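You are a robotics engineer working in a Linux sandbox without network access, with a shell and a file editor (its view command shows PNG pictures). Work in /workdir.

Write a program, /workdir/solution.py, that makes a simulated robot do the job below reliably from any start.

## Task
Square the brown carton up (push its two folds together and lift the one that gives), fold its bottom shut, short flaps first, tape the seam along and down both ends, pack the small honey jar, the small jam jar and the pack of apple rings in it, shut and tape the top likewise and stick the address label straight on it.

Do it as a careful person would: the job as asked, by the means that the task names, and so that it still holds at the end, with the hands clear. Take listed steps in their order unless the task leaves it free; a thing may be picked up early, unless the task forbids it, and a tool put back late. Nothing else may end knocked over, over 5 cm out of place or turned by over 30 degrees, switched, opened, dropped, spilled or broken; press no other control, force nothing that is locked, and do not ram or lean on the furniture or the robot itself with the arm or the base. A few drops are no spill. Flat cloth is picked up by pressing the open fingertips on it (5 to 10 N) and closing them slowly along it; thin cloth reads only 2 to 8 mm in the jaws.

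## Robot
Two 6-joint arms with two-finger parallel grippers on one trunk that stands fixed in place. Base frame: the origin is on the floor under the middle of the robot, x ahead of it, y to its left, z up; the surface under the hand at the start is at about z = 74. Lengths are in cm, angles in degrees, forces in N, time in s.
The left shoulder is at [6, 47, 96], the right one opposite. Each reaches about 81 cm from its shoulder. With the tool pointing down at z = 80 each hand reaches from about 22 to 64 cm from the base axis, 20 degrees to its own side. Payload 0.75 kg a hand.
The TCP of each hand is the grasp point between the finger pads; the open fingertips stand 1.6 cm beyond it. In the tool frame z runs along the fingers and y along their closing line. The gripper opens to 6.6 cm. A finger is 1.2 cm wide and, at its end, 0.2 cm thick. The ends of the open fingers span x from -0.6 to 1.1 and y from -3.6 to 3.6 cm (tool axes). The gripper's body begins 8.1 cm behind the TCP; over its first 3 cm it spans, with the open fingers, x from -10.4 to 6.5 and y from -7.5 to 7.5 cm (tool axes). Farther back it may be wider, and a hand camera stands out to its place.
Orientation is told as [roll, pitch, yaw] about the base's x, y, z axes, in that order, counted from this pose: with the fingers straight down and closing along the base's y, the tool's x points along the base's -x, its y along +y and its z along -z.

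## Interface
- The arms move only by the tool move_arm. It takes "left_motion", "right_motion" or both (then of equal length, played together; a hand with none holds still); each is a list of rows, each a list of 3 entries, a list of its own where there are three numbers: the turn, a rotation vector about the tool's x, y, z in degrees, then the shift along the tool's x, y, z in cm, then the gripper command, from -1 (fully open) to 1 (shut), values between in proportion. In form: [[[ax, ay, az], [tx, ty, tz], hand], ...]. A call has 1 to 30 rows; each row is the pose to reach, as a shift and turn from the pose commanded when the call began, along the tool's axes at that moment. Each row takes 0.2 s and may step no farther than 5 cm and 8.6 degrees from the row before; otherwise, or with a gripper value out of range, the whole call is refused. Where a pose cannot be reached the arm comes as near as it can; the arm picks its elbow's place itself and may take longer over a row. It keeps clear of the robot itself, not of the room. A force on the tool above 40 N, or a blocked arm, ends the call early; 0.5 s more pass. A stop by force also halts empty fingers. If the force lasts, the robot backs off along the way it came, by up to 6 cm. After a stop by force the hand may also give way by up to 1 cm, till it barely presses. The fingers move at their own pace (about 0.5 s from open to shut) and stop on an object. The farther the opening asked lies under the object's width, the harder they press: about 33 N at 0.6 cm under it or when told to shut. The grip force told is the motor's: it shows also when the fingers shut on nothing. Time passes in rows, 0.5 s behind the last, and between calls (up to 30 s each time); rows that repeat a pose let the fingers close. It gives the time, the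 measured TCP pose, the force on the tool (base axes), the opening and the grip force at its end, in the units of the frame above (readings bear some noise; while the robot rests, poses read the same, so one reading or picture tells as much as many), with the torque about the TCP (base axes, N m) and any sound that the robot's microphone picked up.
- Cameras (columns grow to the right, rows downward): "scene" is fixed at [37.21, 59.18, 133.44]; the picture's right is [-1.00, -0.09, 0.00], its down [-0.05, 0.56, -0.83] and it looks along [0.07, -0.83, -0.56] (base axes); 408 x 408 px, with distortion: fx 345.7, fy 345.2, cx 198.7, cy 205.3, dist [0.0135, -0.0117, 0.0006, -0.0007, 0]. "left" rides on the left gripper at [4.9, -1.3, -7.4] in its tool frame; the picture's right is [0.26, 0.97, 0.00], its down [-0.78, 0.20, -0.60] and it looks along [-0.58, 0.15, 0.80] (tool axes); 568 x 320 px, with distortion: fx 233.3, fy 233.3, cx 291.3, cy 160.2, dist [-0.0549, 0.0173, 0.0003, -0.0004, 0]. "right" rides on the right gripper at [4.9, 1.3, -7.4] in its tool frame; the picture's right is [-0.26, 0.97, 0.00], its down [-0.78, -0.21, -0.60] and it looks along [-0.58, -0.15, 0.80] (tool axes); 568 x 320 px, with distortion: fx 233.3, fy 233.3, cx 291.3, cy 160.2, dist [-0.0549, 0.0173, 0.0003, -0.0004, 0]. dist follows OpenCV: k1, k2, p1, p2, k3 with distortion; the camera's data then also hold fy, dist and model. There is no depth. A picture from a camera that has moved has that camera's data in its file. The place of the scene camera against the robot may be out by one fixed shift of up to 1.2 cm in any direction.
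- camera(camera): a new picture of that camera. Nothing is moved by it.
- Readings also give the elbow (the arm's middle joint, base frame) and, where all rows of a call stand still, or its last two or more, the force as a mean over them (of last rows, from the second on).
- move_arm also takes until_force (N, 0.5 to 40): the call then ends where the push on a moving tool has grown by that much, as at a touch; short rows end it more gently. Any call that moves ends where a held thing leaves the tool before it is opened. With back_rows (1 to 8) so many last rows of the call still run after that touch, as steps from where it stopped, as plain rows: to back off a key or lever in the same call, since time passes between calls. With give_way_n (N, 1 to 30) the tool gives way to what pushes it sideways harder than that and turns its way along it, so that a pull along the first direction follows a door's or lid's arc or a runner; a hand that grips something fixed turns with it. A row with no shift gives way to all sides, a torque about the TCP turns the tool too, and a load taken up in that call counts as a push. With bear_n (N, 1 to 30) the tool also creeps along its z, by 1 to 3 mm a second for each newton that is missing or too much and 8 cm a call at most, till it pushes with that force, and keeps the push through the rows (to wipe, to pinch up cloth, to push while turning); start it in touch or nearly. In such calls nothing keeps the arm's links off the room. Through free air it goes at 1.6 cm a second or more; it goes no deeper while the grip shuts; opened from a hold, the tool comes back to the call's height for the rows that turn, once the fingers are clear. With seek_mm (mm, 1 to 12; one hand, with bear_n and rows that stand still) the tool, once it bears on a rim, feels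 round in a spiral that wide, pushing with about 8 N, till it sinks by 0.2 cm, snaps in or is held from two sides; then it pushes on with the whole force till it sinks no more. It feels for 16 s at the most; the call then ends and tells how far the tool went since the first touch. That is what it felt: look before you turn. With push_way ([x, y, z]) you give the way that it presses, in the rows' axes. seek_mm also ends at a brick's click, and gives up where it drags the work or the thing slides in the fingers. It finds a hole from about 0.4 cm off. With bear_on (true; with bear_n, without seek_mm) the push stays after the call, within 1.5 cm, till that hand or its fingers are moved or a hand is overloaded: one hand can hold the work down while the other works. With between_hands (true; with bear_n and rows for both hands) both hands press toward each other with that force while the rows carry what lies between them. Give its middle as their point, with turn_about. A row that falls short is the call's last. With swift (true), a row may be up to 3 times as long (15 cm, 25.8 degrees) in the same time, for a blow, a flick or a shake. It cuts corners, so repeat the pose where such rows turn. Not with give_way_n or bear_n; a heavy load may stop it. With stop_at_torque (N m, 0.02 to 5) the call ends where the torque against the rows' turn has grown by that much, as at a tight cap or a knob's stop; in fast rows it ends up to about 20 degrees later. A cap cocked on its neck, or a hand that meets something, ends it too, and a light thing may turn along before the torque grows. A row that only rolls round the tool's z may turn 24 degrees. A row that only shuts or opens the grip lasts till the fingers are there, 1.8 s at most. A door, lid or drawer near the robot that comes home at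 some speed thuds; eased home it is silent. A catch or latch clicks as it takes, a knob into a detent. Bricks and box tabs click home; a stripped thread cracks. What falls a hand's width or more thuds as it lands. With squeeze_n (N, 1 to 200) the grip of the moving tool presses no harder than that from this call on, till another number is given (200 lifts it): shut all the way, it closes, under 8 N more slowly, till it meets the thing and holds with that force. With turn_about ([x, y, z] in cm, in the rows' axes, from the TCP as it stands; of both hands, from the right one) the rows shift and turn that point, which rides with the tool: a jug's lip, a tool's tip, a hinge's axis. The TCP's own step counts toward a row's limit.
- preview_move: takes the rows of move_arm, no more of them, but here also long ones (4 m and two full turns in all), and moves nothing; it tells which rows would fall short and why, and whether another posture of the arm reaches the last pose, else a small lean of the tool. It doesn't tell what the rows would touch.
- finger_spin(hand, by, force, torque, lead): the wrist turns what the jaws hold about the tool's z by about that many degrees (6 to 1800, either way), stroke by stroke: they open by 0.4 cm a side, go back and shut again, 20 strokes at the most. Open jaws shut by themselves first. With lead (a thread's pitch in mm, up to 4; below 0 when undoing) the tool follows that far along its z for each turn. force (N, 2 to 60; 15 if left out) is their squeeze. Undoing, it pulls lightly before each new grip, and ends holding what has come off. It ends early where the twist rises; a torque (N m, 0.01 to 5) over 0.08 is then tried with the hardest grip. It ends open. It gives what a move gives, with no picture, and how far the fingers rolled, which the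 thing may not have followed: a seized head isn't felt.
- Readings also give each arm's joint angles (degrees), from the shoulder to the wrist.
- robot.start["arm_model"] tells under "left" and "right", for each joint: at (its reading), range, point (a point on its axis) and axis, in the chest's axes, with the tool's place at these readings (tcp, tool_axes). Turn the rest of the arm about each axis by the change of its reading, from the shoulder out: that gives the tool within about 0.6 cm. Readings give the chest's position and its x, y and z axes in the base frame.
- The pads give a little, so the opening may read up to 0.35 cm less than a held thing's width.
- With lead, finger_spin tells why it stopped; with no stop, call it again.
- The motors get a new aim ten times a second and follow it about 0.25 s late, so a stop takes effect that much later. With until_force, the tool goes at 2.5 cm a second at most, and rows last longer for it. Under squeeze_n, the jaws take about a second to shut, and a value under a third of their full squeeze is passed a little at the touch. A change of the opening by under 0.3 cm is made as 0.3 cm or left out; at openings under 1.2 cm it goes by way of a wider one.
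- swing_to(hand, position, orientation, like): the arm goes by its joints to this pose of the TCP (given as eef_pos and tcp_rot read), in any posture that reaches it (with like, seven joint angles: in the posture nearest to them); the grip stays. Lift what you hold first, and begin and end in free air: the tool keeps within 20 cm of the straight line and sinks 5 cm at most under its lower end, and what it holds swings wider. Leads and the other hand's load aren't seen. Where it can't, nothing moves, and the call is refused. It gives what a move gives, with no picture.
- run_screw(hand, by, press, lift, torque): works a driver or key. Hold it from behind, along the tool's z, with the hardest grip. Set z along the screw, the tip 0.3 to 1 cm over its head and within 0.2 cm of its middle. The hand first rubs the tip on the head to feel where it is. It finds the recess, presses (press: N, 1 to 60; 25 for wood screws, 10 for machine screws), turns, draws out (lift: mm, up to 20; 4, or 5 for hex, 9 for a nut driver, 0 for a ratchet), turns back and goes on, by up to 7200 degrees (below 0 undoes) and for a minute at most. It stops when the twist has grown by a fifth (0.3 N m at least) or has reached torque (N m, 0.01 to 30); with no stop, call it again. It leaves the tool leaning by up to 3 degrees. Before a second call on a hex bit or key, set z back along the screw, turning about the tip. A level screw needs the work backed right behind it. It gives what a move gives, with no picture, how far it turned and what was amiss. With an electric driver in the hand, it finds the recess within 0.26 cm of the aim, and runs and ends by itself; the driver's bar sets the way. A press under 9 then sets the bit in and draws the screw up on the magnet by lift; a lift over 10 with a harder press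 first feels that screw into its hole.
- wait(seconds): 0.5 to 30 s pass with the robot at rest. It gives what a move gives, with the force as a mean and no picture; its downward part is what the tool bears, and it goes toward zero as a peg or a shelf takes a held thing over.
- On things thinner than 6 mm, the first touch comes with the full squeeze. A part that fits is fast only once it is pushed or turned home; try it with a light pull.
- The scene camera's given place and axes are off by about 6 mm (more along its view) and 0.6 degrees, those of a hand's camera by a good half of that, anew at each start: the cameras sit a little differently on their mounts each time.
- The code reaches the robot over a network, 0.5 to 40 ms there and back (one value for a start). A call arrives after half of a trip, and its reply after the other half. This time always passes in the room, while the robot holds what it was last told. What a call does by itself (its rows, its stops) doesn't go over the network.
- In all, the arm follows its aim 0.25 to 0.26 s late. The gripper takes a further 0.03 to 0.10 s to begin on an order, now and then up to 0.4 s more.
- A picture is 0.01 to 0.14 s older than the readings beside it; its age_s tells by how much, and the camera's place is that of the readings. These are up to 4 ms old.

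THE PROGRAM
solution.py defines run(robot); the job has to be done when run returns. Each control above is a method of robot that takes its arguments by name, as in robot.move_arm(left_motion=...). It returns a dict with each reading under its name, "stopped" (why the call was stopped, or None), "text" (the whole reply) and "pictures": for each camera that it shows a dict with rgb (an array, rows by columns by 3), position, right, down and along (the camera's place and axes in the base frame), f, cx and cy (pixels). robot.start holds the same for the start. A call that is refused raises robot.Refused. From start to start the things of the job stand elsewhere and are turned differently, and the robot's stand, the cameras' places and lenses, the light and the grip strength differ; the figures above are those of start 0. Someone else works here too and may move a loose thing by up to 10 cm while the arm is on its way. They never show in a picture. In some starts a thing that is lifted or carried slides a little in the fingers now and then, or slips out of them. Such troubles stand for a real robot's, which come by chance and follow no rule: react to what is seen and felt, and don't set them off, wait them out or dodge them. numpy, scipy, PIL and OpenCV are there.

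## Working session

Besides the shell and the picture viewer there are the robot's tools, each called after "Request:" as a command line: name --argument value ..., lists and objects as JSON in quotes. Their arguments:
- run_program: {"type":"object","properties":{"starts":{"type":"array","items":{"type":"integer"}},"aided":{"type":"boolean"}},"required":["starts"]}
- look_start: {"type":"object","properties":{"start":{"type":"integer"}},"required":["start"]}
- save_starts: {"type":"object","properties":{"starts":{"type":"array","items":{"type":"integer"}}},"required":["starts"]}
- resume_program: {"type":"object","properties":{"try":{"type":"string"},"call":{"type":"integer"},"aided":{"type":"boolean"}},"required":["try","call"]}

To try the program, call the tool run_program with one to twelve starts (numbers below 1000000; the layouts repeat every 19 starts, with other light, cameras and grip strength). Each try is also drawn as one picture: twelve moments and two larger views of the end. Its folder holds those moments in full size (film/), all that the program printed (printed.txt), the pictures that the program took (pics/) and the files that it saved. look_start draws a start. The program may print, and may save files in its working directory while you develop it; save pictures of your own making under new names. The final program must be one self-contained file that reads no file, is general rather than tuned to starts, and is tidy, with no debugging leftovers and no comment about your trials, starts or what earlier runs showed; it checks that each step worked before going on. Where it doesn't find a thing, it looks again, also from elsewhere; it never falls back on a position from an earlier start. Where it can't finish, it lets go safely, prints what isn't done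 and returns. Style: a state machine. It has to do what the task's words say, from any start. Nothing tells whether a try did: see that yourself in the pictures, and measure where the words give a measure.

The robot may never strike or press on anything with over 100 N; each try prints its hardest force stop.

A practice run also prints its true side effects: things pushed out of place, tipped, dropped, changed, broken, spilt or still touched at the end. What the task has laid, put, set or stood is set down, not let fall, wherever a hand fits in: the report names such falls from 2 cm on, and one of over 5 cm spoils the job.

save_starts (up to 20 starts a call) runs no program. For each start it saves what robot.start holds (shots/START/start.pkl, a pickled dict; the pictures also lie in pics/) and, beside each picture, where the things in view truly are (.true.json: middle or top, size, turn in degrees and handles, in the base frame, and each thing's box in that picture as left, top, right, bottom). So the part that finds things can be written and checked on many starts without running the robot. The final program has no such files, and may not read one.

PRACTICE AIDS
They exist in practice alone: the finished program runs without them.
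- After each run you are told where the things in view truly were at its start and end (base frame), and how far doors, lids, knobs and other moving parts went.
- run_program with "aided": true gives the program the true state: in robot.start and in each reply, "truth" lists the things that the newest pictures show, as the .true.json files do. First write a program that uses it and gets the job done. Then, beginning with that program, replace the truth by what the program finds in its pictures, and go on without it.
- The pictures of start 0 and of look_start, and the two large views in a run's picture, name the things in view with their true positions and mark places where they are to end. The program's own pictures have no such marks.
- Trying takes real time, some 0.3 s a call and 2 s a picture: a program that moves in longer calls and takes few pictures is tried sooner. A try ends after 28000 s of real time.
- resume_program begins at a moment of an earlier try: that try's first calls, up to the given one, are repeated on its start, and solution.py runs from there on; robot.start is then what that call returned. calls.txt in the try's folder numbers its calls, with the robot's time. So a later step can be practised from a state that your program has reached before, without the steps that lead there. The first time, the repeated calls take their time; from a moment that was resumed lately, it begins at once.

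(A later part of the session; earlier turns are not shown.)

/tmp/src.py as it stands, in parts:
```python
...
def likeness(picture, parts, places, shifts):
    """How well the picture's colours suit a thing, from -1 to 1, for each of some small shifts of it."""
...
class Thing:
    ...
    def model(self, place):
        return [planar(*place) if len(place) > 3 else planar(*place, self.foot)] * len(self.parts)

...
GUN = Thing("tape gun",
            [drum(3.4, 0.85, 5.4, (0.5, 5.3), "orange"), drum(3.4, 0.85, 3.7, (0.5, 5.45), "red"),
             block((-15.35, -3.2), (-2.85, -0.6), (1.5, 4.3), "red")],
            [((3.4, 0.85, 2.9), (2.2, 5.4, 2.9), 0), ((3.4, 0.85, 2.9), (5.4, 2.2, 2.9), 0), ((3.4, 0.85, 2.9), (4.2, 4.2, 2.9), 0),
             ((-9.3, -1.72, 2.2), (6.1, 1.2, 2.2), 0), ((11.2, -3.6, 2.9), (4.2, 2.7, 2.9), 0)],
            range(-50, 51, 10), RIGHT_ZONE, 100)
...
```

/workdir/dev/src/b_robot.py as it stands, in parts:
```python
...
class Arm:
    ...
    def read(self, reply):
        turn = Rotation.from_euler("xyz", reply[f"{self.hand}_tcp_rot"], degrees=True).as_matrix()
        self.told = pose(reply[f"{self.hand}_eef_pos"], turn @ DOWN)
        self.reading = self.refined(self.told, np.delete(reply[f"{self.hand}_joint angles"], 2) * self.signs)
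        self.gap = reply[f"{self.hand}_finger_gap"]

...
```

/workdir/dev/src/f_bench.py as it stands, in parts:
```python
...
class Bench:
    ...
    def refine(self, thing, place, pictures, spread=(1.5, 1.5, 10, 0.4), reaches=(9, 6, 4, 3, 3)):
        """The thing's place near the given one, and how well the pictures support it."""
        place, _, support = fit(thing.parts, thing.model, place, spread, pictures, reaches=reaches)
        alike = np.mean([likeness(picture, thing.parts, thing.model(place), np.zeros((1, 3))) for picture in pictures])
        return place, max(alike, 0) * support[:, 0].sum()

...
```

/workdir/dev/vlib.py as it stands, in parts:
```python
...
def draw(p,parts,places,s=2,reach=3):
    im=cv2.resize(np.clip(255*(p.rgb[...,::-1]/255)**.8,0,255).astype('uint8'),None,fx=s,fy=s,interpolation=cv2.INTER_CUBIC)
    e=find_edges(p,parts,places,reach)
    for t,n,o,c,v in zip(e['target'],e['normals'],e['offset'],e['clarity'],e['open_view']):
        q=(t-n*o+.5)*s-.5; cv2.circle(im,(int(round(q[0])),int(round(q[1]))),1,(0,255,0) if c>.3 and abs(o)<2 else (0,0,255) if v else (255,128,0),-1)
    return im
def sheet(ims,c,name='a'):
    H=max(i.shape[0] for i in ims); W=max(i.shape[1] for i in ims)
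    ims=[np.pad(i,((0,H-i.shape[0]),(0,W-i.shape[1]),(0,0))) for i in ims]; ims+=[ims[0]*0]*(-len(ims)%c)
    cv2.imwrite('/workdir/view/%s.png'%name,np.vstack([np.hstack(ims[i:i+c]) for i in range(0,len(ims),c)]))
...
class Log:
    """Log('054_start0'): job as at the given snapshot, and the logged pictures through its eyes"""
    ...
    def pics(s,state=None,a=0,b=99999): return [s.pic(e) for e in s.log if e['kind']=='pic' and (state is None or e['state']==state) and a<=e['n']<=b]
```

```bash
cd /workdir; sed -n 251,480p dev/src/g_job.py; cat dev/build.py dev/harness.py dev/report.py
```

```text
        top = shifted(M, 25 * Z + 6 * ahead)
        self.rig.go("right", [shifted(M, 13 * Z + 4 * ahead), top], 3 * Z, step=1)
        self.rig.go("right", about(top[:3, 3], np.cross(Z, ahead), -25) @ top)
        self.rig.glide("right", planar(*self.box[:4]) @ gun_at(17, 8, 0) @ inverse(self.gun_held))
        self.check_grip("right", 1.7, 2.9)
        return "tape"

    def roll(self, stages, step=0.5, **options):
        """Take the gun through some stages of its stroke."""
        F, poses, loads = planar(*self.box[:4]), [], []
        for u, z, tilt, along, up in stages:
            G = F @ gun_at(u, z, tilt)
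            M, push = G @ inverse(self.gun_held), F[:3, :3] @ (along, 0, up)
            torque = np.cross(apply(G, NOSE) - M[:3, 3], push) + np.cross(apply(G, 2 * X) - M[:3, 3], 3 * Z)
            poses.append(M)
            loads.append(np.r_[push + 3 * Z, torque / 100])
        self.rig.go("right", poses, loads, step=step, turn=4, **options)

    def tape(self):
        """Run the tape up the far end, along the seam and down the near end, and cut it."""
        F = planar(*self.box[:4])

        def roller():
            return apply(inverse(F) @ self.arms["right"].tool @ self.gun_held, NOSE)

        self.rig.heard.clear()
        self.roll(TO_WALL, 1.5)
        self.roll(ON_WALL, 0.4, hold=3)
        self.roll(UP_WALL)
        wall = roller()[0]
        for z in (1.3, 2, 2.7, 3.4):
            self.roll([(11.3, z, -65, -5, 4)])
            if roller()[0] < wall - 0.6:
                break
        self.roll(ONTO_TOP)
        self.rig.go("left", shifted(self.arms["left"].goal, 4 * Z), 0, step=1)
        self.rig.go("left", [F @ side_hold(4), F @ side_hold(1.2)], jaws=0)
        self.rig.go("left", F @ side_hold(0.6), -12 * Z, step=0.5)
        self.roll(ALONG_TOP)
        self.roll(DOWN_WALL)
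        self.roll(CUT)
        self.roll(AWAY, 1.5)
        self.rig.go("left", [F @ side_hold(3), backed(F @ side_hold(3), 12)], 0)
        self.park("left")
        self.roll([(-10, 10, 0, 0, 0), (18, 10, 0, 0, 0)], 2.5)
        return "return_gun"

    def return_gun(self):
        """Set the gun's nose down and lay the gun back where it lay."""
        M, angles = self.gun_grip, np.arange(56, -1, -8)
        way = [shifted(M, M[:3, 0] * (19.7 - 19.7 * cos(angle) + 2.9 * sin(angle)) + Z * (19.7 * sin(angle) + 2.9 * cos(angle) - 2.9)) for angle in angles]
        self.rig.glide("right", shifted(way[0], 6 * Z), force=3 * Z)
        self.rig.go("right", way, [Z * angle / 20 for angle in angles], step=1)
        self.rig.go("right", jaws=4.6, hold=2)
        self.rig.go("right", backed(M, 10))
        self.park("right")
        self.find_standing()
        return "label" if self.bottom_shut else "turn_over"

    # ------------------------------------------------------------ turning the carton over

    def turn_over(self):
        """Take the carton by two opposite edges and roll it half a turn about that diagonal."""
        start = planar(*self.box[:4]) @ pose(-6 * Z)
        self.spot, _ = self.work_spot(RIM_ON_BOTTOM)
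        solids, ends = self.solids(), dict(zip(HANDS, (-1, 1)))

        def carton(x, y, yaw, z, roll):
            return pose((x, y, z), rz(yaw) @ from_rotvec(unit(X - Y) * roll))

        def rooms(place):
            B = carton(*place, TABLE + 6.1, 180)
            yield clearance(apply(B, grid([-10.4, 0, 10.4], [-7.4, 0, 7.4], [0, 6])), solids) - 1
            yield min(self.room(hand, [B @ corner_grip(end, -47, away) for away in (0, 4)], solids, 5) for hand, end in ends.items())

        landing, _ = best_of(grid(np.arange(36, 45), np.arange(-26, -7), range(-60, -19, 5)),
                             lambda place: 0.03 * np.linalg.norm((place - (*self.spot[:2], -35)) * (1, 1, 0.3)), rooms, 2)

        def carry(stages, **options):
            self.rig.move({hand: ([B @ corner_grip(end, pitch) for B, pitch in stages], [-12 * end * B[:3, :3] @ unit((10.35, -7.35, 0)) for B, _ in stages], None)
                           for hand, end in ends.items()}, **options)

        aloft = [(carton(39, -15, -45, 98, roll), 0) for roll in range(0, 181, 30)]
        for hand, end in ends.items():
            self.travel(hand, [shifted(start @ corner_grip(end, 47, 4), 10 * Z), start @ corner_grip(end, 47)] + [B @ corner_grip(end, 0) for B, _ in aloft[::3]])
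        self.rig.move({hand: (start @ corner_grip(end, 47, 4), 0, 5) for hand, end in ends.items()})
        self.rig.move({hand: (start @ corner_grip(end, 47), 0, 5) for hand, end in ends.items()}, step=1)
        carry([(start, 47)], hold=1)
        carry([(shifted(start, 5 * Z), 40), aloft[0]], step=1.5, turn=5)
        carry(aloft)
        down = carton(*landing, TABLE + 6.1, 180)
        carry([(shifted(down, 7 * Z), -40), (shifted(down, 2 * Z), -47)], step=1.5, turn=5)
        carry([(shifted(down, -0.5 * Z), -47)], step=0.5)
        self.bottom_shut = True
        self.box = np.r_[landing - (0, 0, 90), RIM_ON_BOTTOM, 90, np.zeros(4)]
        self.rig.move({hand: (None, 0, None) for hand in HANDS})
        self.rig.move({hand: ([down @ corner_grip(end, -47, 4), shifted(down @ corner_grip(end, -47, 5), 14 * Z)], 0, None) for hand, end in ends.items()})
        self.park(*HANDS)
        return "turn_round"

    def turn_round(self):
        """Take the upright carton by a long flap and bring it to the spot where it is packed and shut."""
        self.find_standing()
        here = self.box[:3]
        if np.all(abs(here - self.spot) < (1.5, 1.5, 5)):
            return "choose_good"
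        held = tip(vec(0, -7.175 + 4 * sin(self.box[7]), 4), aim(-Z, X))
        way = [planar(*(here + (self.spot - here) * s), self.box[3]) @ held for s in np.linspace(0, 1, 5)]
        self.travel("right", [backed(way[0], 9)] + way)
        self.rig.go("right", way[0], jaws=5.3)
        self.grip("right", 200, 0.05, 0.8)
        self.rig.go("right", [shifted(M, 0.3 * Z) for M in way] + way[-1:], step=1.5, turn=4)
        self.box[:3] = self.spot
        self.rig.go("right", jaws=4.3, hold=2)
        self.rig.go("right", backed(way[-1], 9))
        self.park("right")
        return "turn_round"

    # ------------------------------------------------------------ packing

    def best_grasp(self, hand, thing, place, lean, solids):
        """The best pose in which a hand takes a thing that stands at a place, and the room that it leaves."""
        top, outward = vec(*place[:2], place[3] + PACKING[thing.name].height), heading(place[:2] - self.arms[hand].shoulder[:2])

        def taking(yaw):
            return grasp(top, yaw, lean, 3 if hand == "left" else 2.2)

        yaw, room = best_of(place[2] + vec(0, 180) if thing is PACK else range(-180, 180, 15), lambda yaw: abs(wrap(yaw - outward)) / 900,
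                            lambda yaw: [self.room(hand, [taking(yaw), backed(taking(yaw), 4)], solids)], 1.5)
        return taking(yaw), room

    def around(self, thing):
        return self.solids([thing]) + self.carton_solids()

    def next_good(self):
        return next(thing for thing in GOODS if thing.name not in self.packed)

    def choose_good(self):
        if len(self.packed) == len(GOODS):
            return "fold_shorts"
        thing = self.next_good()
        _, room = self.best_grasp("right", thing, self.places[thing.name], PACKING[thing.name].lean, self.around(thing))
        return "put_in" if room > 0.6 else "hand_over"

    def pick(self, hand, thing, M, onward):
        """Grip one of the goods in a pose that is corrected from close by."""
        good = PACKING[thing.name]
        self.travel(hand, [backed(M, 9), M] + onward)
        M = self.close_look(thing, hand) @ M
        self.rig.go(hand, [backed(M, 5), M], step=1.5)
        self.grip(hand, good.squeeze, good.width - 0.8, good.width + 0.6)
        return M

    def relay(self, thing):
        """How the left hand best moves a thing into the right hand's reach: the spot, both poses, and the room left."""
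        good, board = PACKING[thing.name], inverse(planar(*self.places[BOARD.name]))
        solids, beside_board = self.around(thing), self.solids([thing, BOARD]) + self.carton_solids()
        picks = {lean: self.best_grasp("left", thing, self.places[thing.name], lean, solids) for lean in (0, -12, 12, -24, 24)}
        outline = np.vstack([part.points[::4] for part in thing.parts])
        spots = []
        for place in grid(np.arange(29.5, 48, 1.5), np.arange(-14, 12, 1.5), range(-90, 90, 20) if thing is PACK else [0]):
            beyond = (abs(apply(board @ planar(*place), outline)[:, :2]) - (5, 10)).max(1)
            if beyond.max() < -0.3 or beyond.min() > 0.8:
                spots.append(np.r_[place, thing.foot if beyond.max() < 0 else TABLE])

        def placing(spot):
            return max(((lean, *self.best_grasp("left", thing, spot, lean, solids)) for lean in picks if picks[lean][1] > 0),
                       key=lambda option: min(option[2], picks[option[0]][1]) - abs(option[0]) / 100, default=(0, None, -9))

        def rooms(spot):
            points = apply(planar(*spot), outline)
            yield min(points[:, 0].min() - TABLE_EDGE + 1.5, clearance(points, beside_board))
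            yield self.best_grasp("right", thing, spot, good.lean, solids)[1] - 0.1
            lean, _, room = placing(spot)
            yield min(room, picks[lean][1])

        spot, room = best_of(spots, lambda spot: np.hypot(spot[0] - 34, spot[1]) / 40, rooms, 1.3)
        lean, N, _ = placing(spot)
        return spot, picks[lean][0], N, room

    def hand_over(self):
        """Bring the next of the goods, with the left hand, to where the right hand reaches it."""
        thing = self.next_good()
        good = PACKING[thing.name]
        spot, M, N, room = self.relay(thing)
        if room < 0.3:
            raise Trouble(f"there is no room to hand the {thing.name} over")
        M = self.pick("left", thing, M, self.arms["left"].between(shifted(M, 9 * Z), shifted(N, 9 * Z)) + [N])
        self.rig.go("left", shifted(M, 9 * Z), 1.5 * Z)
        self.rig.glide("left", shifted(N, 9 * Z))
        self.rig.go("left", shifted(N, 1.5 * Z))
        self.rig.go("left", shifted(N, -0.3 * Z), 0, step=0.5)
        self.check_grip("left", good.width - 0.8, good.width + 0.6)
        self.places[thing.name] = spot
        self.rig.go("left", jaws=OPEN, hold=3, squeeze_n=200)
        self.rig.go("left", backed(N, 9))
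        self.park("left")
        return "choose_good"

    def put_in(self):
        """Stand the next of the goods in the carton with the right hand."""
        thing = self.next_good()
        good, F, arm = PACKING[thing.name], self.find_standing(), self.arms["right"]
        M, _ = self.best_grasp("right", thing, self.places[thing.name], good.lean, self.around(thing))
        inside = F @ packed_grasp(good)
        above = F @ grasp(vec(good.u / 2, good.w / 2, 9.5 + good.height), good.yaw + 90, good.lean, 2.2)

        def lifted(M):
            return [about(M[:3, 3] + height * Z, np.cross(M[:3, 3] - arm.shoulder, Z), tilt) @ shifted(M, height * Z) for height, tilt in ((6, 0), (19, 18))]

        M = self.pick("right", thing, M, lifted(M) + arm.between(lifted(M)[-1], above) + [inside])
        self.rig.go("right", lifted(M), 1.5 * Z)
        self.rig.glide("right", above)
        self.rig.go("right", [blend(shifted(above, -12 * Z), shifted(inside, 6 * Z), 0.7), shifted(inside, 2 * Z)], step=1.5)
        self.rig.go("right", shifted(inside, -0.3 * Z), 0, step=0.5)
        self.check_grip("right", good.width - 0.8, good.width + 0.6)
        self.packed.append(thing.name)
        del self.places[thing.name]
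        self.rig.go("right", jaws=arm.gap + 1.2, hold=3, squeeze_n=200)
        self.rig.go("right", [backed(inside, 4), backed(inside, 15)], step=1.5)
        self.park("right")
        return "choose_good"

    def label(self):
        return "done"


def run(robot):
    Job(robot).run()
"""build.py [--final] [stop=STATE] [resume=RUN:STATE[:k]] [key=value ...]"""
import sys,glob,pickle,re
def source():
    s=''.join(open(f).read().rstrip('\n')+'\n\n\n' for f in sorted(glob.glob('/workdir/dev/src/*.py'))).rstrip('\n')+'\n'
    return s.replace('\n\n\n    ','\n\n    ')
if __name__=='__main__':
    s=source()
    if '--final' not in sys.argv:
        o=dict(a.split('=',1) for a in sys.argv[1:])
        if 'resume' in o:
            r=o['resume'].split(':'); f=sorted(glob.glob('/workdir/runs/%s/snap_*_%s.pkl'%(r[0],r[1])))[int(r[2]) if len(r)>2 else 0]
            o['resume']=f; print('resume',r[0],'call',int(f.split('snap_')[1].split('_')[0]))
        s+='\n\nOPTIONS=%r\n'%o+open('/workdir/dev/harness.py').read()
    open('/workdir/solution.py','w').write(s); compile(s,'solution.py','exec')
import pickle,sys,time,copy,traceback,warnings; warnings.simplefilter('ignore')
sys.path.insert(0,'/workdir/dev')
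import lib as L
np.set_printoptions(precision=1,suppress=True,linewidth=170)
class Proxy:
    def __init__(s,robot,n=0):
        s.r=robot; s.start=robot.start; s.Refused=robot.Refused; s.n=n; s.log=[]; s.truth=robot.start.get('truth',[]); s.seen={}; s.fresh={}; s.last=robot.start; s.state=''
    def __getattr__(s,name):
        def f(**k):
            s.n+=1
            try: r=getattr(s.r,name)(**k)
            except s.Refused as e: print('  !!',s.n,name,'refused',str(e)[:150]); raise
            if 'clock' in r: s.last=r
            if 'truth' in r:
                s.truth=r['truth']
                if name=='camera': s.seen.update({t['name']:t for t in s.truth}); s.fresh.update({t['name']:t for t in s.truth})
            if name in('move_arm','swing_to'): s.fresh={}
            fr=sys._getframe(1); who=[]
            while fr:
                if isinstance(fr.f_locals.get('self'),Job): who.append('%s:%d'%(fr.f_code.co_name,fr.f_lineno))
                fr=fr.f_back
            e=dict(kind='pic' if name=='camera' else name,n=s.n,reply={a:b for a,b in r.items() if a!='text'},last={a:b for a,b in s.last.items() if a not in('text','pictures','truth')},who=who,state=s.state,cam=k.get('camera'))
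            if name=='camera': cv2.imwrite('p%03d_%s_%s.jpg'%(s.n,k['camera'],s.state),r['pictures'][k['camera']]['rgb'][...,::-1],[1,93])
            e['goal']={h:a.goal for h,a in s.job.arms.items()}; e['load']={h:a.load for h,a in s.job.arms.items()}
            if len(s.log): s.log[-1].update(goal=e['goal'],load=e['load'],tool={h:a.tool for h,a in s.job.arms.items()})
            s.log.append(e)
            x=[l for l in r.get('text','').split('\n') if l.startswith(('stopped','heard')) or 'out of reach' in l]
            if x: print('  !!',s.n,who[0] if who else '',re.sub(r' \(the readings.*|the force on the tool passed its limit|stopped in ','',' | '.join(x))[:110])
            return r
        return f
def snapshot(job):
    return dict(job={k:v for k,v in vars(job).items() if k not in('rig','arms','eyes')},arms={h:vars(a) for h,a in job.arms.items()},eyes={k:v for k,v in vars(job.eyes).items() if k not in('rig','arms')},seen=job.rig.robot.seen)
exec(open('/workdir/dev/report.py').read())
def run(robot):
    snap=pickle.load(open(OPTIONS['resume'],'rb')) if 'resume' in OPTIONS else None
    px=Proxy(robot,snap['n'] if snap else 0); state='survey'
    if snap: px.start=snap['start']; px.seen=snap['seen']
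    job=px.job=Job(px); hook_job(job,px)
    if snap:
        vars(job).update(snap['job']); vars(job.eyes).update(snap['eyes']); state=OPTIONS.get('goto',snap['state']); px.last=snap['last']
        for h,a in job.arms.items(): vars(a).update(snap['arms'][h])
    try:
        if 'exp' in OPTIONS:
            exec(open('/workdir/'+OPTIONS['exp']).read(),globals()); px.state='exp'; state=experiment(job,px) or 'done'
        while state not in('done',OPTIONS.get('stop')):
            pickle.dump(dict(snapshot(job),n=px.n,state=state,start=px.start,last=px.last),open('snap_%04d_%s.pkl'%(px.n,state),'wb'))
            px.state=state; t0=time.process_time(); new=job.step(state)
            try: report(job,px,state,new)
            except Exception: traceback.print_exc(file=sys.stdout)
            state=new
        pickle.dump(dict(snapshot(job),n=px.n,state=state,start=px.start,last=px.last),open('snap_%04d_%s.pkl'%(px.n,state),'wb'))
    except Exception as e:
        print(''.join(px.notes),'CRASH',px.n,state,repr(e)[:90],[(x.name,x.lineno) for x in traceback.extract_tb(e.__traceback__)][-5:])
    finally: pickle.dump(px.log,open('log.pkl','wb'))
TRUE={'tape gun':'red tape gun','honey jar':'small honey jar','jam jar':'small jam jar','pack of apple rings':'pack of apple rings','board':'farm goods board','label feeder':'address label'}
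def tb(tr): return L.box_truth(type('T',(),dict(truth=list(tr.values()) if isinstance(tr,dict) else tr)))
def f1(v): return '('+' '.join('%.1f'%x for x in v)+')'
def f0(v): return '('+' '.join('%.0f'%x for x in v)+')'
def true_box(job,tr):
    """true carton in my frame: B, corner, flaps dict"""
    tr=list(tr.values()) if isinstance(tr,dict) else tr
    B,th=tb(tr)
    if B is None: return None,th,{}
    return job.dev_T@B,th,{t['name'][13:-5]:t['now'] for t in tr if t['name'].endswith('flap')}
def true_standing(job,tr,yaw):
    B,th,fl=true_box(job,tr)
    if B is None: return None
    up=B[2,1]>0; u=B[:3,0]*np.sign(cos(heading(B[:3,0])-yaw)); w=np.cross(Z,u); side='top' if up else 'bottom'
    names=[{(2,1):'back',(2,-1):'front',(0,1):'right',(0,-1):'left'}[(int(abs(d@B[:3,:3]).argmax()),int(np.sign((d@B[:3,:3])[abs(d@B[:3,:3]).argmax()])))] for d in(w,u,-w,-u)]
    return np.r_[B[:2,3],heading(u),B[2,3]+4.8,th if up else 180-th,[fl.get(n+' '+side,np.nan) for n in names]],np.degrees(np.arccos(min(abs(B[2,1]),1)))
def box_line(job,tr):
    if job.box is None:
        B,th,_=true_box(job,tr)
        if B is None: return ''
        c=B[:3,3]-B[:3,0]*(7*cos(th)-7); t=vec(c[0],c[1],heading(B[:3,0]),th); return ' true%s err%s'%(f1(t),f1(job.flat-t))
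    t=true_standing(job,tr,job.box[2])
    if t is None: return ''
    t,tilt=t; return ' true%s%s%s err%s%s'%(f1(t[:3]),f0(t[4:]),' TILT%.0f'%tilt if tilt>3 else '',f1((job.box-t)[:3]),f0((job.box-t)[4:]))
def thing_err(job,n,t):
    p=job.places[n]; return vec(*(p[:2]-apply(job.dev_T,t['centre'])[:2]),0 if 'jar' in n else wrap(p[2]-t['yaw']-heading(job.dev_T[:,0]),180))
def report(job,px,state,new):
    s='%d %s>%s'%(px.n,state,new)
    if px.seen and job.flat is not None:
        if state=='survey':
            B,_=tb(px.seen); job.dev_T=planar(*job.flat[:3])@inverse(planar(B[0,3],B[1,3],heading(B[:3,0]))); s+=' off%s'%f1(job.flat[:3]-(B[0,3],B[1,3],heading(B[:3,0])))
        if state=='take_stock':
            for n in job.places:
                if TRUE[n] in px.seen:
                    e=thing_err(job,n,px.seen[TRUE[n]])
                    if abs(e*(1,1,.2)).max()>.5: s+=' %s%s'%(n.split()[0],f1(e))
    print(s+''.join(px.notes)); px.notes.clear()
def hook_job(job,px):
    """prints the error of each carton measurement"""
    px.notes=[]
    def wrapped(name):
        f=getattr(type(job),name)
        def g(self,*a,**k):
            r=f(self,*a,**k)
            if px.seen and hasattr(job,'dev_T'): px.notes.append(box_line(job,px.fresh))
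            return r
        setattr(type(job),name,g)
    for n in('find_lying','find_standing'): wrapped(n)
```

```bash
cd /workdir; cat dev/vlib.py dev/calls.py dev/dry2.py dev/dryall.sh dev/show.py dev/crop.py; ls runs | tail -8; python3 dev/build.py stop=label
```

```text
import sys,glob,pickle,json,os,time,warnings; warnings.simplefilter('ignore')
sys.path.insert(0,'/workdir/dev')
import build as _b; _s=_b.source(); open('/tmp/src.py','w').write(_s); exec(compile(_s,'/tmp/src.py','exec'))
np.set_printoptions(precision=2,suppress=True,linewidth=170)
import lib as L
def loadlog(r): return pickle.load(open(glob.glob('/workdir/runs/%s*/log.pkl'%r)[0],'rb'))
def alltruth(log):
    d={}
    for e in log:
        for t in e['reply'].get('truth',[]): d[t['name']]=t
    return d
class TB:
    def __init__(s,tr): s.truth=list(tr.values()) if isinstance(tr,dict) else tr
def draw(p,parts,places,s=2,reach=3):
    im=cv2.resize(np.clip(255*(p.rgb[...,::-1]/255)**.8,0,255).astype('uint8'),None,fx=s,fy=s,interpolation=cv2.INTER_CUBIC)
    e=find_edges(p,parts,places,reach)
    for t,n,o,c,v in zip(e['target'],e['normals'],e['offset'],e['clarity'],e['open_view']):
        q=(t-n*o+.5)*s-.5; cv2.circle(im,(int(round(q[0])),int(round(q[1]))),1,(0,255,0) if c>.3 and abs(o)<2 else (0,0,255) if v else (255,128,0),-1)
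    return im
def sheet(ims,c,name='a'):
    H=max(i.shape[0] for i in ims); W=max(i.shape[1] for i in ims)
    ims=[np.pad(i,((0,H-i.shape[0]),(0,W-i.shape[1]),(0,0))) for i in ims]; ims+=[ims[0]*0]*(-len(ims)%c)
    cv2.imwrite('/workdir/view/%s.png'%name,np.vstack([np.hstack(ims[i:i+c]) for i in range(0,len(ims),c)]))
PAL=dict(dark=(60,60,60),card=(40,90,150),orange=(0,140,255),red=(0,0,255),yellow=(0,255,255),green=(0,200,0),blue=(255,80,0),cream=(170,255,200),pale=(255,255,255),slate=(110,110,110))
def classes(p):
    im=np.full(p.rgb.shape,(128,0,128),float)
    for n in('pale','slate','dark','card','cream','orange','red','yellow','green','blue'):
        a=p.maps[n][...,None]; im=im*(1-a)+a*np.array(PAL[n])
    return im.astype('uint8')
class Replay:
    """feeds logged pictures (old Bot logs) through Eyes"""
    def __init__(s,st):
        s.start=pickle.load(open('/workdir/shots/%d/start.pkl'%st,'rb')); s.arms={h:Arm(h,s.start) for h in HANDS}; s.robot=s; s.eyes=Eyes(s)
    def camera(s,camera): return s.e['reply']
    def wait(s,t): pass
    def pic(s,e):
        s.e=e
        for a in s.arms.values(): a.read(e['last'])
        return s.eyes.take(e['cam'])
TRUE={'tape gun':'red tape gun','honey jar':'small honey jar','jam jar':'small jam jar','pack of apple rings':'pack of apple rings','board':'farm goods board','label feeder':'address label'}
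def true_place(th,tr):
    t=tr.get(TRUE[th.name])
    return None if t is None else vec(*t['centre'][:2],t['yaw'],74 if th is FEEDER else t['foot_top_z'][0])
def load053(st):
    log=loadlog('053_start%d'%st); tr=alltruth(log); B,th=L.box_truth(TB(tr)); true=vec(B[0,3],B[1,3],heading(B[:3,0]))
    R=Replay(st); P=[R.pic(e) for i,e in enumerate(log) if e['kind']=='pic' and (e.get('tag')=='all' or log[i-1]['kind']=='wait')]
    y,sup=R.eyes.calibrate(CARTON,lying_carton,true,P)
    return R,P,tr,y,true
def snaps(run,state): return [pickle.load(open(f,'rb')) for f in sorted(glob.glob('/workdir/runs/%s*/snap_*_%s.pkl'%(run,state)))]
class Log:
    """Log('054_start0'): job as at the given snapshot, and the logged pictures through its eyes"""
    Refused=KeyError
    def __init__(s,run,state='*',k=-1):
        s.log=loadlog(run+'/' if False else run) if '/' in run else pickle.load(open('/workdir/runs/%s/log.pkl'%run,'rb'))
        f=sorted(glob.glob('/workdir/runs/%s/snap_*_%s.pkl'%(run,state)))[k]; s.snap=snap=pickle.load(open(f,'rb')); s.start=snap['start']
        s.job=job=Job(s); vars(job).update(snap['job']); vars(job.eyes).update(snap['eyes']); job.rig.wait=lambda t:None
        for h,a in job.arms.items(): vars(a).update(snap['arms'][h])
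        s.tr=snap['seen']
    def camera(s,camera): return s.e['reply']
    def pic(s,e):
        if not isinstance(e,dict): e=[x for x in s.log if x['n']==e][0]
        s.e=e
        for a in s.job.arms.values(): a.read(e['last'])
        p=s.job.eyes.take(e['cam']); p.n=e['n']; p.truth=e['reply'].get('truth'); p.who=e['who']; return p
    def pics(s,state=None,a=0,b=99999): return [s.pic(e) for e in s.log if e['kind']=='pic' and (state is None or e['state']==state) and a<=e['n']<=b]
"""calls.py RUN_startS a b [hands]: per call: goal tip, miss, force, load"""
exec(open('/workdir/dev/vlib.py').read()); exec(open('/workdir/dev/report.py').read())
lg=Log(sys.argv[1]); job=lg.job; a,b=int(sys.argv[2]),int(sys.argv[3]); hands=[h for h in HANDS if h[0] in (sys.argv[4] if len(sys.argv)>4 else 'lr')]
for i,e in enumerate(lg.log):
    if a<=e['n']<=b and e['kind']!='pic':
        s='%d %s %s'%(e['n'],e['kind'][:4],e['who'][0] if e['who'] else '')
        nx=e if 'tool' in e else lg.log[min(i+1,len(lg.log)-1)]
        for h in hands:
            job.arms[h].read(e['last']); M=job.arms[h].tool; G=nx['goal'][h]; t=apply(M,(0,0,TIP))
            s+=' | %s %s miss%s F%s ff%s g%.1f'%(h[0],f1(t),f1(t-apply(G,(0,0,TIP))),f0(e['last'][h+'_force']),f0(nx['load'][h][:3]),e['last'][h+'_finger_gap'])
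        print(s)
"""dry2.py LAYOUTS [stop=STATE] [v=1]: kinematic dry run with perfect perception; prints least room/margins per state"""
exec(open('/workdir/dev/vlib.py').read())
import traceback
LAY=pickle.load(open('/workdir/dev/layouts.pkl','rb')); O=dict(a.split('=') for a in sys.argv[2:])
ST0=pickle.load(open('/workdir/shots/0/start.pkl','rb'))
Arm.STIFFNESS=Arm.STIFFNESS*1e6
class Fake:
    class Refused(Exception): pass
    def __init__(s):
        s.start=ST0; s.st={k:v for k,v in ST0.items() if k!='pictures'}; s.k={h:Arm(h,ST0) for h in HANDS}; s.q={h:a.q for h,a in s.k.items()}; s.cmd={h:a.told for h,a in s.k.items()}; s.n=0; s.reset(); s.job=None
    def reset(s): s.worst={}
    def note(s,k,v):
        if v<s.worst.get(k,(99,))[0]:
            fr=sys._getframe(1); w=''
            while fr:
                if fr.f_code.co_name==s.state: w=fr.f_lineno
                fr=fr.f_back
            s.worst[k]=v,w
    def rep(s): s.n+=1; return dict(s.st,text='',stopped=None)
    def put(s,h,q):
        a=s.k[h]; s.q[h]=q; M=a.forward(q); s.st[h+'_eef_pos']=M[:3,3]; s.st[h+'_tcp_rot']=Rotation.from_matrix(M[:3,:3]@DOWN).as_euler('xyz',degrees=True); s.st[h+'_joint angles']=np.insert(q*a.signs,2,0)
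        s.note('lim'+h[0],a.margin(q)); s.note('q5'+h[0],abs(q[4]))
        if s.job.places: s.note('room'+h[0],clearance(a.body(q,s.job.arms[h].jaws),s.job.solids(s.without())))
        o=HANDS[h=='left']; P,Q=a.body(q)[::2],s.k[o].body(s.q[o])[::2]; s.note('hands',np.linalg.norm(P[:,None]-Q,axis=2).min())
    def without(s): return {'take_gun':[GUN],'tape':[GUN],'return_gun':[GUN],'hand_over':GOODS,'put_in':GOODS,'label':[FEEDER]}.get(s.state,())
    def move_arm(s,left_motion=None,right_motion=None,**k):
        ms={h:m for h,m in(('left',left_motion),('right',right_motion)) if m}; C=dict(s.cmd)
        for i in range(len(next(iter(ms.values())))):
            for h,m in ms.items():
                s.cmd[h]=M=C[h]@pose(m[i][1],from_rotvec(m[i][0])); q=s.k[h].solve(M,s.q[h])
                if q[2]<14: s.note('unreach'+h[0],-1); continue
                s.note('jump'+h[0],40-abs(q-s.q[h]).max()); s.put(h,q-Arm.SAG); s.st[h+'_finger_gap']=3.3*(1-m[i][2])
        return s.rep()
    def swing_to(s,hand,position,orientation,like):
        s.cmd[hand]=M=pose(position,Rotation.from_euler('xyz',orientation,degrees=True).as_matrix()@DOWN); q0=s.q[hand]; q=s.k[hand].solve(M,np.delete(like,2)*s.k[hand].signs)
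        for x in np.linspace(q0,q,6)[1:]:
            w=s.worst.get('q5'+hand[0]); s.put(hand,x); s.worst.pop('q5'+hand[0],0)
            if w: s.worst['q5'+hand[0]]=w
        return s.rep()
    def wait(s,seconds): return s.rep()
class Dry(Job):
    def look(s): return []
    def find_carton(s,model,guess,spread,others=()): return np.array(guess,float)
    def close_look(s,thing,hand): return np.eye(4)
    def check_grip(s,*a): pass
    def miss(s,hand): return np.zeros(3)
    def find_things(s,*a): pass
exec(open('/workdir/dev/dryhooks.py').read())
_reach=Arm.reach
def reach(s,M,near):
    q=_reach(s,M,near); f.note('eas'+s.hand[0],-distance(s.forward(q),M)[1]); return q
Arm.reach=reach
for st in (range(19) if sys.argv[1]=='all' else map(int,sys.argv[1].split(','))):
    f=Fake(); job=f.job=Dry(f); f.state='park'; job.choose_perches(Picture('scene',ST0['pictures']['scene'])); job.park(*HANDS)
    job.places={k:np.array(v) for k,v in LAY[st]['places'].items()}; job.flat=np.r_[LAY[st]['flat'],2]; state='align'; t0=time.time(); out=[]
    if 'goto' in O: state=O['goto']; prepare(job,state)
    try:
        while state not in('done',O.get('stop')):
            f.state=state; f.reset(); t1=time.time(); new=job.step(state)
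            bad=['%s %.1f@%s'%(k,*v) for k,v in f.worst.items() if v[0]<{'eas':-4,'lim':-1,'q5':10,'roo':.4,'han':.8,'jum':15,'unr':0}[k[:3] if k[:2]!='q5' else 'q5']]
            info=describe(job,state,new)
            if bad or info or 'v' in O: out.append('%s%s%s%s'%(state,info,' [%s]'%', '.join(bad) if bad else '',' %.0fs'%(time.time()-t1) if time.time()-t1>8 else ''))
            state=new
    except Exception as e: out.append('FAIL %s %r %s'%(state,e,[x.lineno for x in traceback.extract_tb(e.__traceback__)][2:]))
    print(st,' | '.join(out),'n=%d'%f.n,flush=True)
cd /workdir; python3 dev/dry2.py 0,1,2,3,4,5,6,7,8,9 "$@" > /tmp/o1 & python3 dev/dry2.py 10,11,12,13,14,15,16,17,18 "$@" > /tmp/o2; wait; cat /tmp/o1 /tmp/o2 | sed -e 's/\. \+/ /g' -e 's/\[ \+/[/g' -e 's/\.\]/]/g'
import sys,glob,os;sys.path.insert(0,'/workdir/dev')
from montage import *
def lastrun(): return sorted(glob.glob('/workdir/runs/*'),key=os.path.getmtime)[-1]
if __name__=='__main__':
    # show.py run|- cols scale [pattern...]
    r=sys.argv[1]; r=lastrun() if r=='-' else glob.glob('/workdir/runs/%s_*'%r)[0]
    pats=sys.argv[4:] or ['']
    fs=[]
    for p in pats: fs+=sorted(glob.glob(r+'/p*%s*.png'%p))
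    fs=sorted(set(f for f in fs if os.path.basename(f)[1].isdigit()))
    print(r,len(fs)); montage(fs,'/workdir/view/a.png',int(sys.argv[2]),float(sys.argv[3]))
"""crop.py RUN scale cols  pat:x0,y0,x1,y1[:f] ..."""
import sys,glob,os,cv2,numpy as np
r=sys.argv[1]; r=sorted(glob.glob('/workdir/runs/*'),key=os.path.getmtime)[-1] if r=='-' else glob.glob('/workdir/runs/%s_*'%r)[0]
ims=[]
for a in sys.argv[4:]:
    p=a.split(':'); 
    for f in sorted(glob.glob(r+'/p*%s*.png'%p[0])):
        im=cv2.imread(f)
        if len(p)>1 and p[1]: x0,y0,x1,y1=map(int,p[1].split(',')); im=im[y0:y1,x0:x1]
        if len(p)>2: im=im[::-1,::-1]
        s=float(sys.argv[2]); im=cv2.resize((255*(im/255.)**.8).astype('uint8'),None,fx=s,fy=s,interpolation=cv2.INTER_CUBIC if s>1 else cv2.INTER_AREA)
        cv2.putText(im,os.path.basename(f)[1:-4],(2,12),0,.4,(0,255,255)); ims.append(im)
c=int(sys.argv[3]); H=max(i.shape[0] for i in ims); W=max(i.shape[1] for i in ims)
ims=[np.pad(i,((0,H-i.shape[0]),(0,W-i.shape[1]),(0,0))) for i in ims]; ims+=[ims[0]*0]*(-len(ims)%c)
cv2.imwrite('/workdir/view/a.png',np.vstack([np.hstack(ims[i:i+c]) for i in range(0,len(ims),c)]))
053_start5
054_start0
054_start2
055_start0
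055_start2
055_start8
056_start8
057_start8
```

Request:
run_program --starts '[0,18]' --aided true

```text
start 0: the program ran to its end; ended at 379 s after 261 calls; force stops 0; side effects: parcel back bottom is still touched; parcel front bottom is still touched; picture: runs/058_start0/film.png
truly, at the start (base frame, cm): brown carton middle [49.7, -12.4, 74.2], turned -120.0 degrees; small honey jar middle [46.4, 12.6, 78.2], turned -84.0 degrees; brown carton inside top [46.1, -10.3, 81.3], turned -120.0 degrees; small jam jar middle [39.1, 11.8, 78.2], turned -84.0 degrees; pack of apple rings middle [31.8, 11.1, 78.3], turned -84.0 degrees; address label middle [58.0, 11.1, 81.5], turned -87.0 degrees; brown carton back bottom flap middle [35.5, -20.3, 75.1], turned to 0.0 degrees (shut 90.0, open 0.0); brown carton front bottom flap middle [42.5, -8.2, 74.2], turned to 0.0 degrees (shut 90.0, open 0.0); brown carton back wall middle [42.8, -24.5, 75.1], turned to 178.0 degrees (shut 90.0, open 0.0); brown carton left bottom flap middle [44.3, -5.8, 74.8], turned to 0.0 degrees (shut 90.0, open 0.0); farm goods board middle [39.1, 11.8, 74.4], turned -84.0 degrees; brown carton left wall middle [51.2, -9.8, 74.8], turned to 2.0 degrees (shut 90.0, open 0.0); brown carton back top flap middle [50.0, -28.7, 75.1], turned to 0.0 degrees (shut 90.0, open 0.0); brown carton front top flap middle [57.0, -16.6, 74.2], turned to 0.0 degrees (shut 90.0, open 0.0); brown carton left top flap middle [58.2, -13.8, 74.8], turned to 0.0 degrees (shut 90.0, open 0.0)
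truly, at the end (base frame, cm): brown carton middle [33.8, -23.6, 85.9], turned -52.0 degrees; small honey jar middle [46.4, 12.6, 78.2], turned -84.0 degrees; brown carton inside top [39.4, -19.2, 90.1], turned -52.0 degrees; small jam jar middle [39.1, 11.8, 78.2], turned -84.0 degrees; pack of apple rings middle [31.8, 11.1, 78.3], turned -84.0 degrees; address label middle [58.0, 11.1, 81.5], turned -87.0 degrees; brown carton left bottom flap middle [35.3, -14.0, 90.3], turned to 90.0 degrees (shut 90.0, open 0.0); brown carton left wall middle [33.1, -11.2, 85.9], turned to 89.9 degrees (shut 90.0, open 0.0); brown carton front bottom flap middle [36.6, -21.4, 90.7], turned to 90.3 degrees (shut 90.0, open 0.0); brown carton back bottom flap middle [42.3, -16.9, 90.7], turned to 90.3 degrees (shut 90.0, open 0.0); brown carton back wall middle [45.1, -14.7, 85.9], turned to 90.1 degrees (shut 90.0, open 0.0); brown carton right bottom flap middle [43.6, -24.4, 90.3], turned to 90.0 degrees (shut 90.0, open 0.0); brown carton left top flap middle [33.1, -11.2, 77.9], turned to 0.0 degrees (shut 90.0, open 0.0); brown carton front top flap middle [33.9, -23.6, 77.5], turned to 1.0 degrees (shut 90.0, open 0.0); brown carton back top flap middle [45.0, -14.8, 77.5], turned to 0.9 degrees (shut 90.0, open 0.0); brown carton right wall middle [45.8, -27.2, 85.9], turned to 89.9 degrees (shut 90.0, open 0.0)
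truly, parts that move: brown carton back bottom flap turns from 90 (shut) to 0 (open) degrees: 0 at the start, -1.4 to 90.3 on the way, 90.3 at the end; brown carton front bottom flap turns from 90 (shut) to 0 (open) degrees: 0 at the start, 0 to 90.3 on the way, 90.3 at the end; brown carton back wall turns from 90 (shut) to 0 (open) degrees: 178 at the start, 45 to 178 on the way, 90.1 at the end; brown carton left bottom flap turns from 90 (shut) to 0 (open) degrees: 0 at the start, -0.1 to 103.9 on the way, 90 at the end; brown carton left wall turns from 90 (shut) to 0 (open) degrees: 2 at the start, 2 to 135 on the way, 89.9 at the end; brown carton back top flap turns from 90 (shut) to 0 (open) degrees: 0 at the start, -0.3 to 2.5 on the way, 0.9 at the end; brown carton front top flap turns from 90 (shut) to 0 (open) degrees: 0 at the start, -0.9 to 2.2 on the way, 1 at the end; brown carton left top flap turns from 90 (shut) to 0 (open) degrees: 0 at the start, 0 to 0 on the way, 0 at the end
68 survey>take_stock off(0.5 0.6 0.6)
103 take_stock>align
114 align>align true(46.8 -17.9 -119.4 2.0) err(0.0 0.0 0.2 -0.2)
119 align>square true(51.3 -18.3 -72.7 2.0) err(-0.0 -0.0 0.1 -0.6)
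144 square>square true(51.3 -18.3 -72.7 2.0) err(-0.0 -0.0 0.1 -0.6)
149 square>stand_up true(54.0 -25.0 -72.1 88.1) err(0.0 -0.1 -0.2 0.1)
163 stand_up>fold_shorts
194 fold_shorts>fold_longs true(39.3 -17.1 -49.4)(93 -0 -0 0 0) err(-0.0 -0.0 -0.1)(-0 -0 -0 0 -2) true(38.7 -17.1 -50.5)(92 -0 58 0 0) err(0.0 0.0 -0.1)(-0 0 -0 -0 -2)
234 fold_longs>press_shut true(39.2 -17.5 -50.1)(93 -0 58 0 58) err(-0.0 -0.0 -0.0)(-0 0 -0 1 -2) true(39.8 -18.9 -50.8)(91 47 87 0 85) err(-0.1 -0.1 -0.4)(0 -0 -8 -0 -4) true(40.1 -18.6 -50.8)(90 46 87 49 87) err(-0.1 -0.1 -0.5)(0 -0 -7 1 -7)
242 press_shut>take_gun true(40.0 -18.7 -51.0)(90 90 90 90 90) err(-0.0 -0.1 -0.3)(-0 -6 0 1 0)
 CRASH 261 take_gun Trouble('the tape gun had to be looked for anew') [('run', 1717), ('step', 1210), ('take_gun', 1437), ('grip_gun', 1429), ('close_look', 1170)]

start 18: the program ran to its end; ended at 215 s after 159 calls; force stops 0; side effects: parcel back bottom is still touched; picture: runs/058_start18/film.png
truly, at the start (base frame, cm): brown carton middle [45.4, -8.2, 74.2], turned -89.0 degrees; small honey jar middle [47.6, 20.8, 78.2], turned -74.0 degrees; brown carton inside top [41.2, -8.2, 81.3], turned -89.0 degrees; small jam jar middle [40.6, 18.8, 78.2], turned -74.0 degrees; pack of apple rings middle [33.5, 16.8, 78.3], turned -74.0 degrees; address label middle [57.8, 16.5, 81.5], turned -90.0 degrees; brown carton left bottom flap middle [37.3, -5.2, 74.8], turned to 0.0 degrees (shut 90.0, open 0.0); brown carton front bottom flap middle [37.0, -8.3, 74.2], turned to 0.0 degrees (shut 90.0, open 0.0); brown carton back bottom flap middle [37.1, -22.2, 75.1], turned to 0.0 degrees (shut 90.0, open 0.0); brown carton left wall middle [45.3, -5.2, 74.8], turned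 to 2.0 degrees (shut 90.0, open 0.0); brown carton right bottom flap middle [37.5, -25.3, 74.4], turned to -0.0 degrees (shut 90.0, open 0.0); brown carton back wall middle [45.5, -22.2, 75.1], turned to 178.0 degrees (shut 90.0, open 0.0); farm goods board middle [40.6, 18.8, 74.4], turned -74.0 degrees; brown carton right wall middle [45.5, -25.2, 74.4], turned to 2.0 degrees (shut 90.0, open 0.0); brown carton left top flap middle [53.3, -5.1, 74.8], turned to 0.0 degrees (shut 90.0, open 0.0); brown carton front top flap middle [53.8, -8.1, 74.2], turned to 0.0 degrees (shut 90.0, open 0.0)
truly, at the end (base frame, cm): brown carton middle [37.2, -17.1, 83.4], turned -86.0 degrees; small honey jar middle [47.6, 20.8, 78.2], turned -74.0 degrees; brown carton inside top [38.4, -16.9, 91.6], turned -86.0 degrees; small jam jar middle [40.6, 18.8, 78.2], turned -74.0 degrees; pack of apple rings middle [33.5, 16.8, 78.3], turned -74.0 degrees; address label middle [57.8, 16.5, 81.5], turned -90.0 degrees; brown carton back bottom flap middle [39.7, -17.4, 99.8], turned to 0.7 degrees (shut 90.0, open 0.0); brown carton back wall middle [46.2, -17.0, 94.5], turned to 93.2 degrees (shut 90.0, open 0.0); brown carton right bottom flap middle [36.3, -27.6, 94.1], turned to -0.0 degrees (shut 90.0, open 0.0); brown carton left bottom flap middle [34.7, -7.3, 93.8], turned to 0.0 degrees (shut 90.0, open 0.0); brown carton right wall middle [42.5, -27.2, 89.1], turned to 86.8 degrees (shut 90.0, open 0.0); brown carton front bottom flap middle [30.7, -17.5, 88.6], turned to 0.2 degrees (shut 90.0, open 0.0); brown carton left wall middle [40.9, -6.9, 88.8], turned to 86.8 degrees (shut 90.0, open 0.0); brown carton back top flap middle [52.7, -16.5, 89.3], turned to 0.0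 degrees (shut 90.0, open 0.0); brown carton right top flap middle [48.7, -26.8, 84.0], turned to -0.0 degrees (shut 90.0, open 0.0); brown carton left top flap middle [47.1, -6.5, 83.8], turned to 0.0 degrees (shut 90.0, open 0.0)
truly, parts that move: brown carton left bottom flap turns from 90 (shut) to 0 (open) degrees: 0 at the start, 0 to 0 on the way, 0 at the end; brown carton front bottom flap turns from 90 (shut) to 0 (open) degrees: 0 at the start, 0 to 0.2 on the way, 0.2 at the end; brown carton back bottom flap turns from 90 (shut) to 0 (open) degrees: 0 at the start, 0 to 0.7 on the way, 0.7 at the end; brown carton left wall turns from 90 (shut) to 0 (open) degrees: 2 at the start, 2 to 135 on the way, 86.8 at the end; brown carton right bottom flap turns from 90 (shut) to 0 (open) degrees: -0 at the start, -0 to -0 on the way, -0 at the end; brown carton back wall turns from 90 (shut) to 0 (open) degrees: 178 at the start, 45 to 178 on the way, 93.2 at the end; brown carton right wall turns from 90 (shut) to 0 (open) degrees: 2 at the start, 2 to 135 on the way, 86.8 at the end; brown carton left top flap turns from 90 (shut) to 0 (open) degrees: 0 at the start, 0 to 0 on the way, 0 at the end
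69 survey>take_stock off(-0.5 0.4 -0.1)
104 take_stock>align
117 align>align true(45.0 -14.8 -89.5 2.0) err(-0.0 -0.0 -0.1 0.1)
122 align>square true(42.0 -12.1 -93.4 2.0) err(0.0 0.0 -0.0 0.1)
146 square>square true(42.0 -12.1 -93.4 2.0) err(0.0 0.0 0.0 0.1)
151 square>stand_up true(41.7 -22.9 -93.0 87.1) err(0.1 -0.1 0.2 -0.4)
  !! 159 stand_up:1356 right hand out of reach, approached as far as the arm can: row 13 (row 13: the arm can't take that pose from t
 CRASH 159 stand_up Stopped("right hand out of reach, approached as far as the arm can: row 13 (row 13: the ar [('step', 1210), ('stand_up', 1356), ('go', 379), ('move', 400), ('play', 433)]
```

```bash
cd /workdir
cat > /tmp/a.py <<'E'
exec(open('/workdir/dev/vlib.py').read())
lg=Log('058_start0','take_gun'); job=lg.job
P=lg.pics('take_gun'); print([(p.n,p.eye) for p in P])
pl=job.places[GUN.name]; print(pl)
pl2,q=job.refine(GUN,pl,P[:2],(1,1,5,.1),(14,9,6,4,3)); print(pl2,q)
print([likeness(p,GUN.parts,GUN.model(pl2),np.zeros((1,3))) for p in P[:2]])
sheet([draw(p,GUN.parts,GUN.model(pl2),1.5) for p in P[:2]],2)
lg=Log('058_start18','stand_up')
for e in lg.log[-8:]:
    print(e['n'],e['kind'],e['who'][:1],e['last']['right_joint angles'],e['last']['right_eef_pos'],e['last']['right_tcp_rot'])
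E
python3 /tmp/a.py; grep -A3 "out of reach" runs/058_start18/calls.txt | head; tail -3 runs/058_start18/calls.txt | cut -c1-600
```

```text
[(244, 'scene'), (246, 'right'), (247, 'scene'), (251, 'right'), (254, 'right'), (257, 'right'), (260, 'right')]
[ 44.88 -47.54   5.61  74.13]
[ 44.86 -47.67   5.88  74.11] 0
[array([-0.18]), array([0.08])]
152 swing_to ['travel:1048'] [-38.6, -15.1, 0.0, 81.0, 64.5, 119.5, 85.3] [30.93, -46.83, 127.92] [22.8, 53.9, -80.4]
153 swing_to ['travel:1048'] [-0.1, -8.3, 0.0, 106.3, 61.1, 53.0, 22.9] [48.14, -33.13, 113.08] [61.8, 10.0, -43.3]
154 swing_to ['travel:1048'] [38.5, -1.4, 0.0, 132.0, 57.9, -13.5, -40.6] [43.16, -22.46, 95.87] [14.2, -56.3, 8.1]
155 swing_to ['travel:1048'] [77.5, 5.3, 0.0, 157.8, 54.0, -80.1, -103.1] [27.94, -21.64, 96.67] [-90.2, -0.6, 114.7]
156 swing_to ['travel:1048'] [77.5, 31.8, 0.0, 155.5, 52.6, -95.0, -85.2] [27.76, -21.82, 88.82] [-90.6, 0.9, 115.2]
157 move_arm ['stand_up:1354'] [63.1, 31.5, 0.0, 144.5, 37.8, -88.0, -92.5] [34.42, -18.07, 88.92] [-91.1, 0.0, 115.4]
158 move_arm ['grip:1181'] [62.8, 31.4, 0.0, 144.5, 37.5, -87.5, -92.6] [34.54, -18.11, 88.9] [-90.8, 0.0, 115.3]
159 move_arm ['stand_up:1356'] [40.1, -7.3, 0.0, 129.9, 21.9, -1.2, -89.9] [40.06, -18.55, 99.9] [-56.6, -18.5, 117.8]
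157 209.8 s move_arm
158 211.7 s move_arm
159 214.9 s move_arm
```

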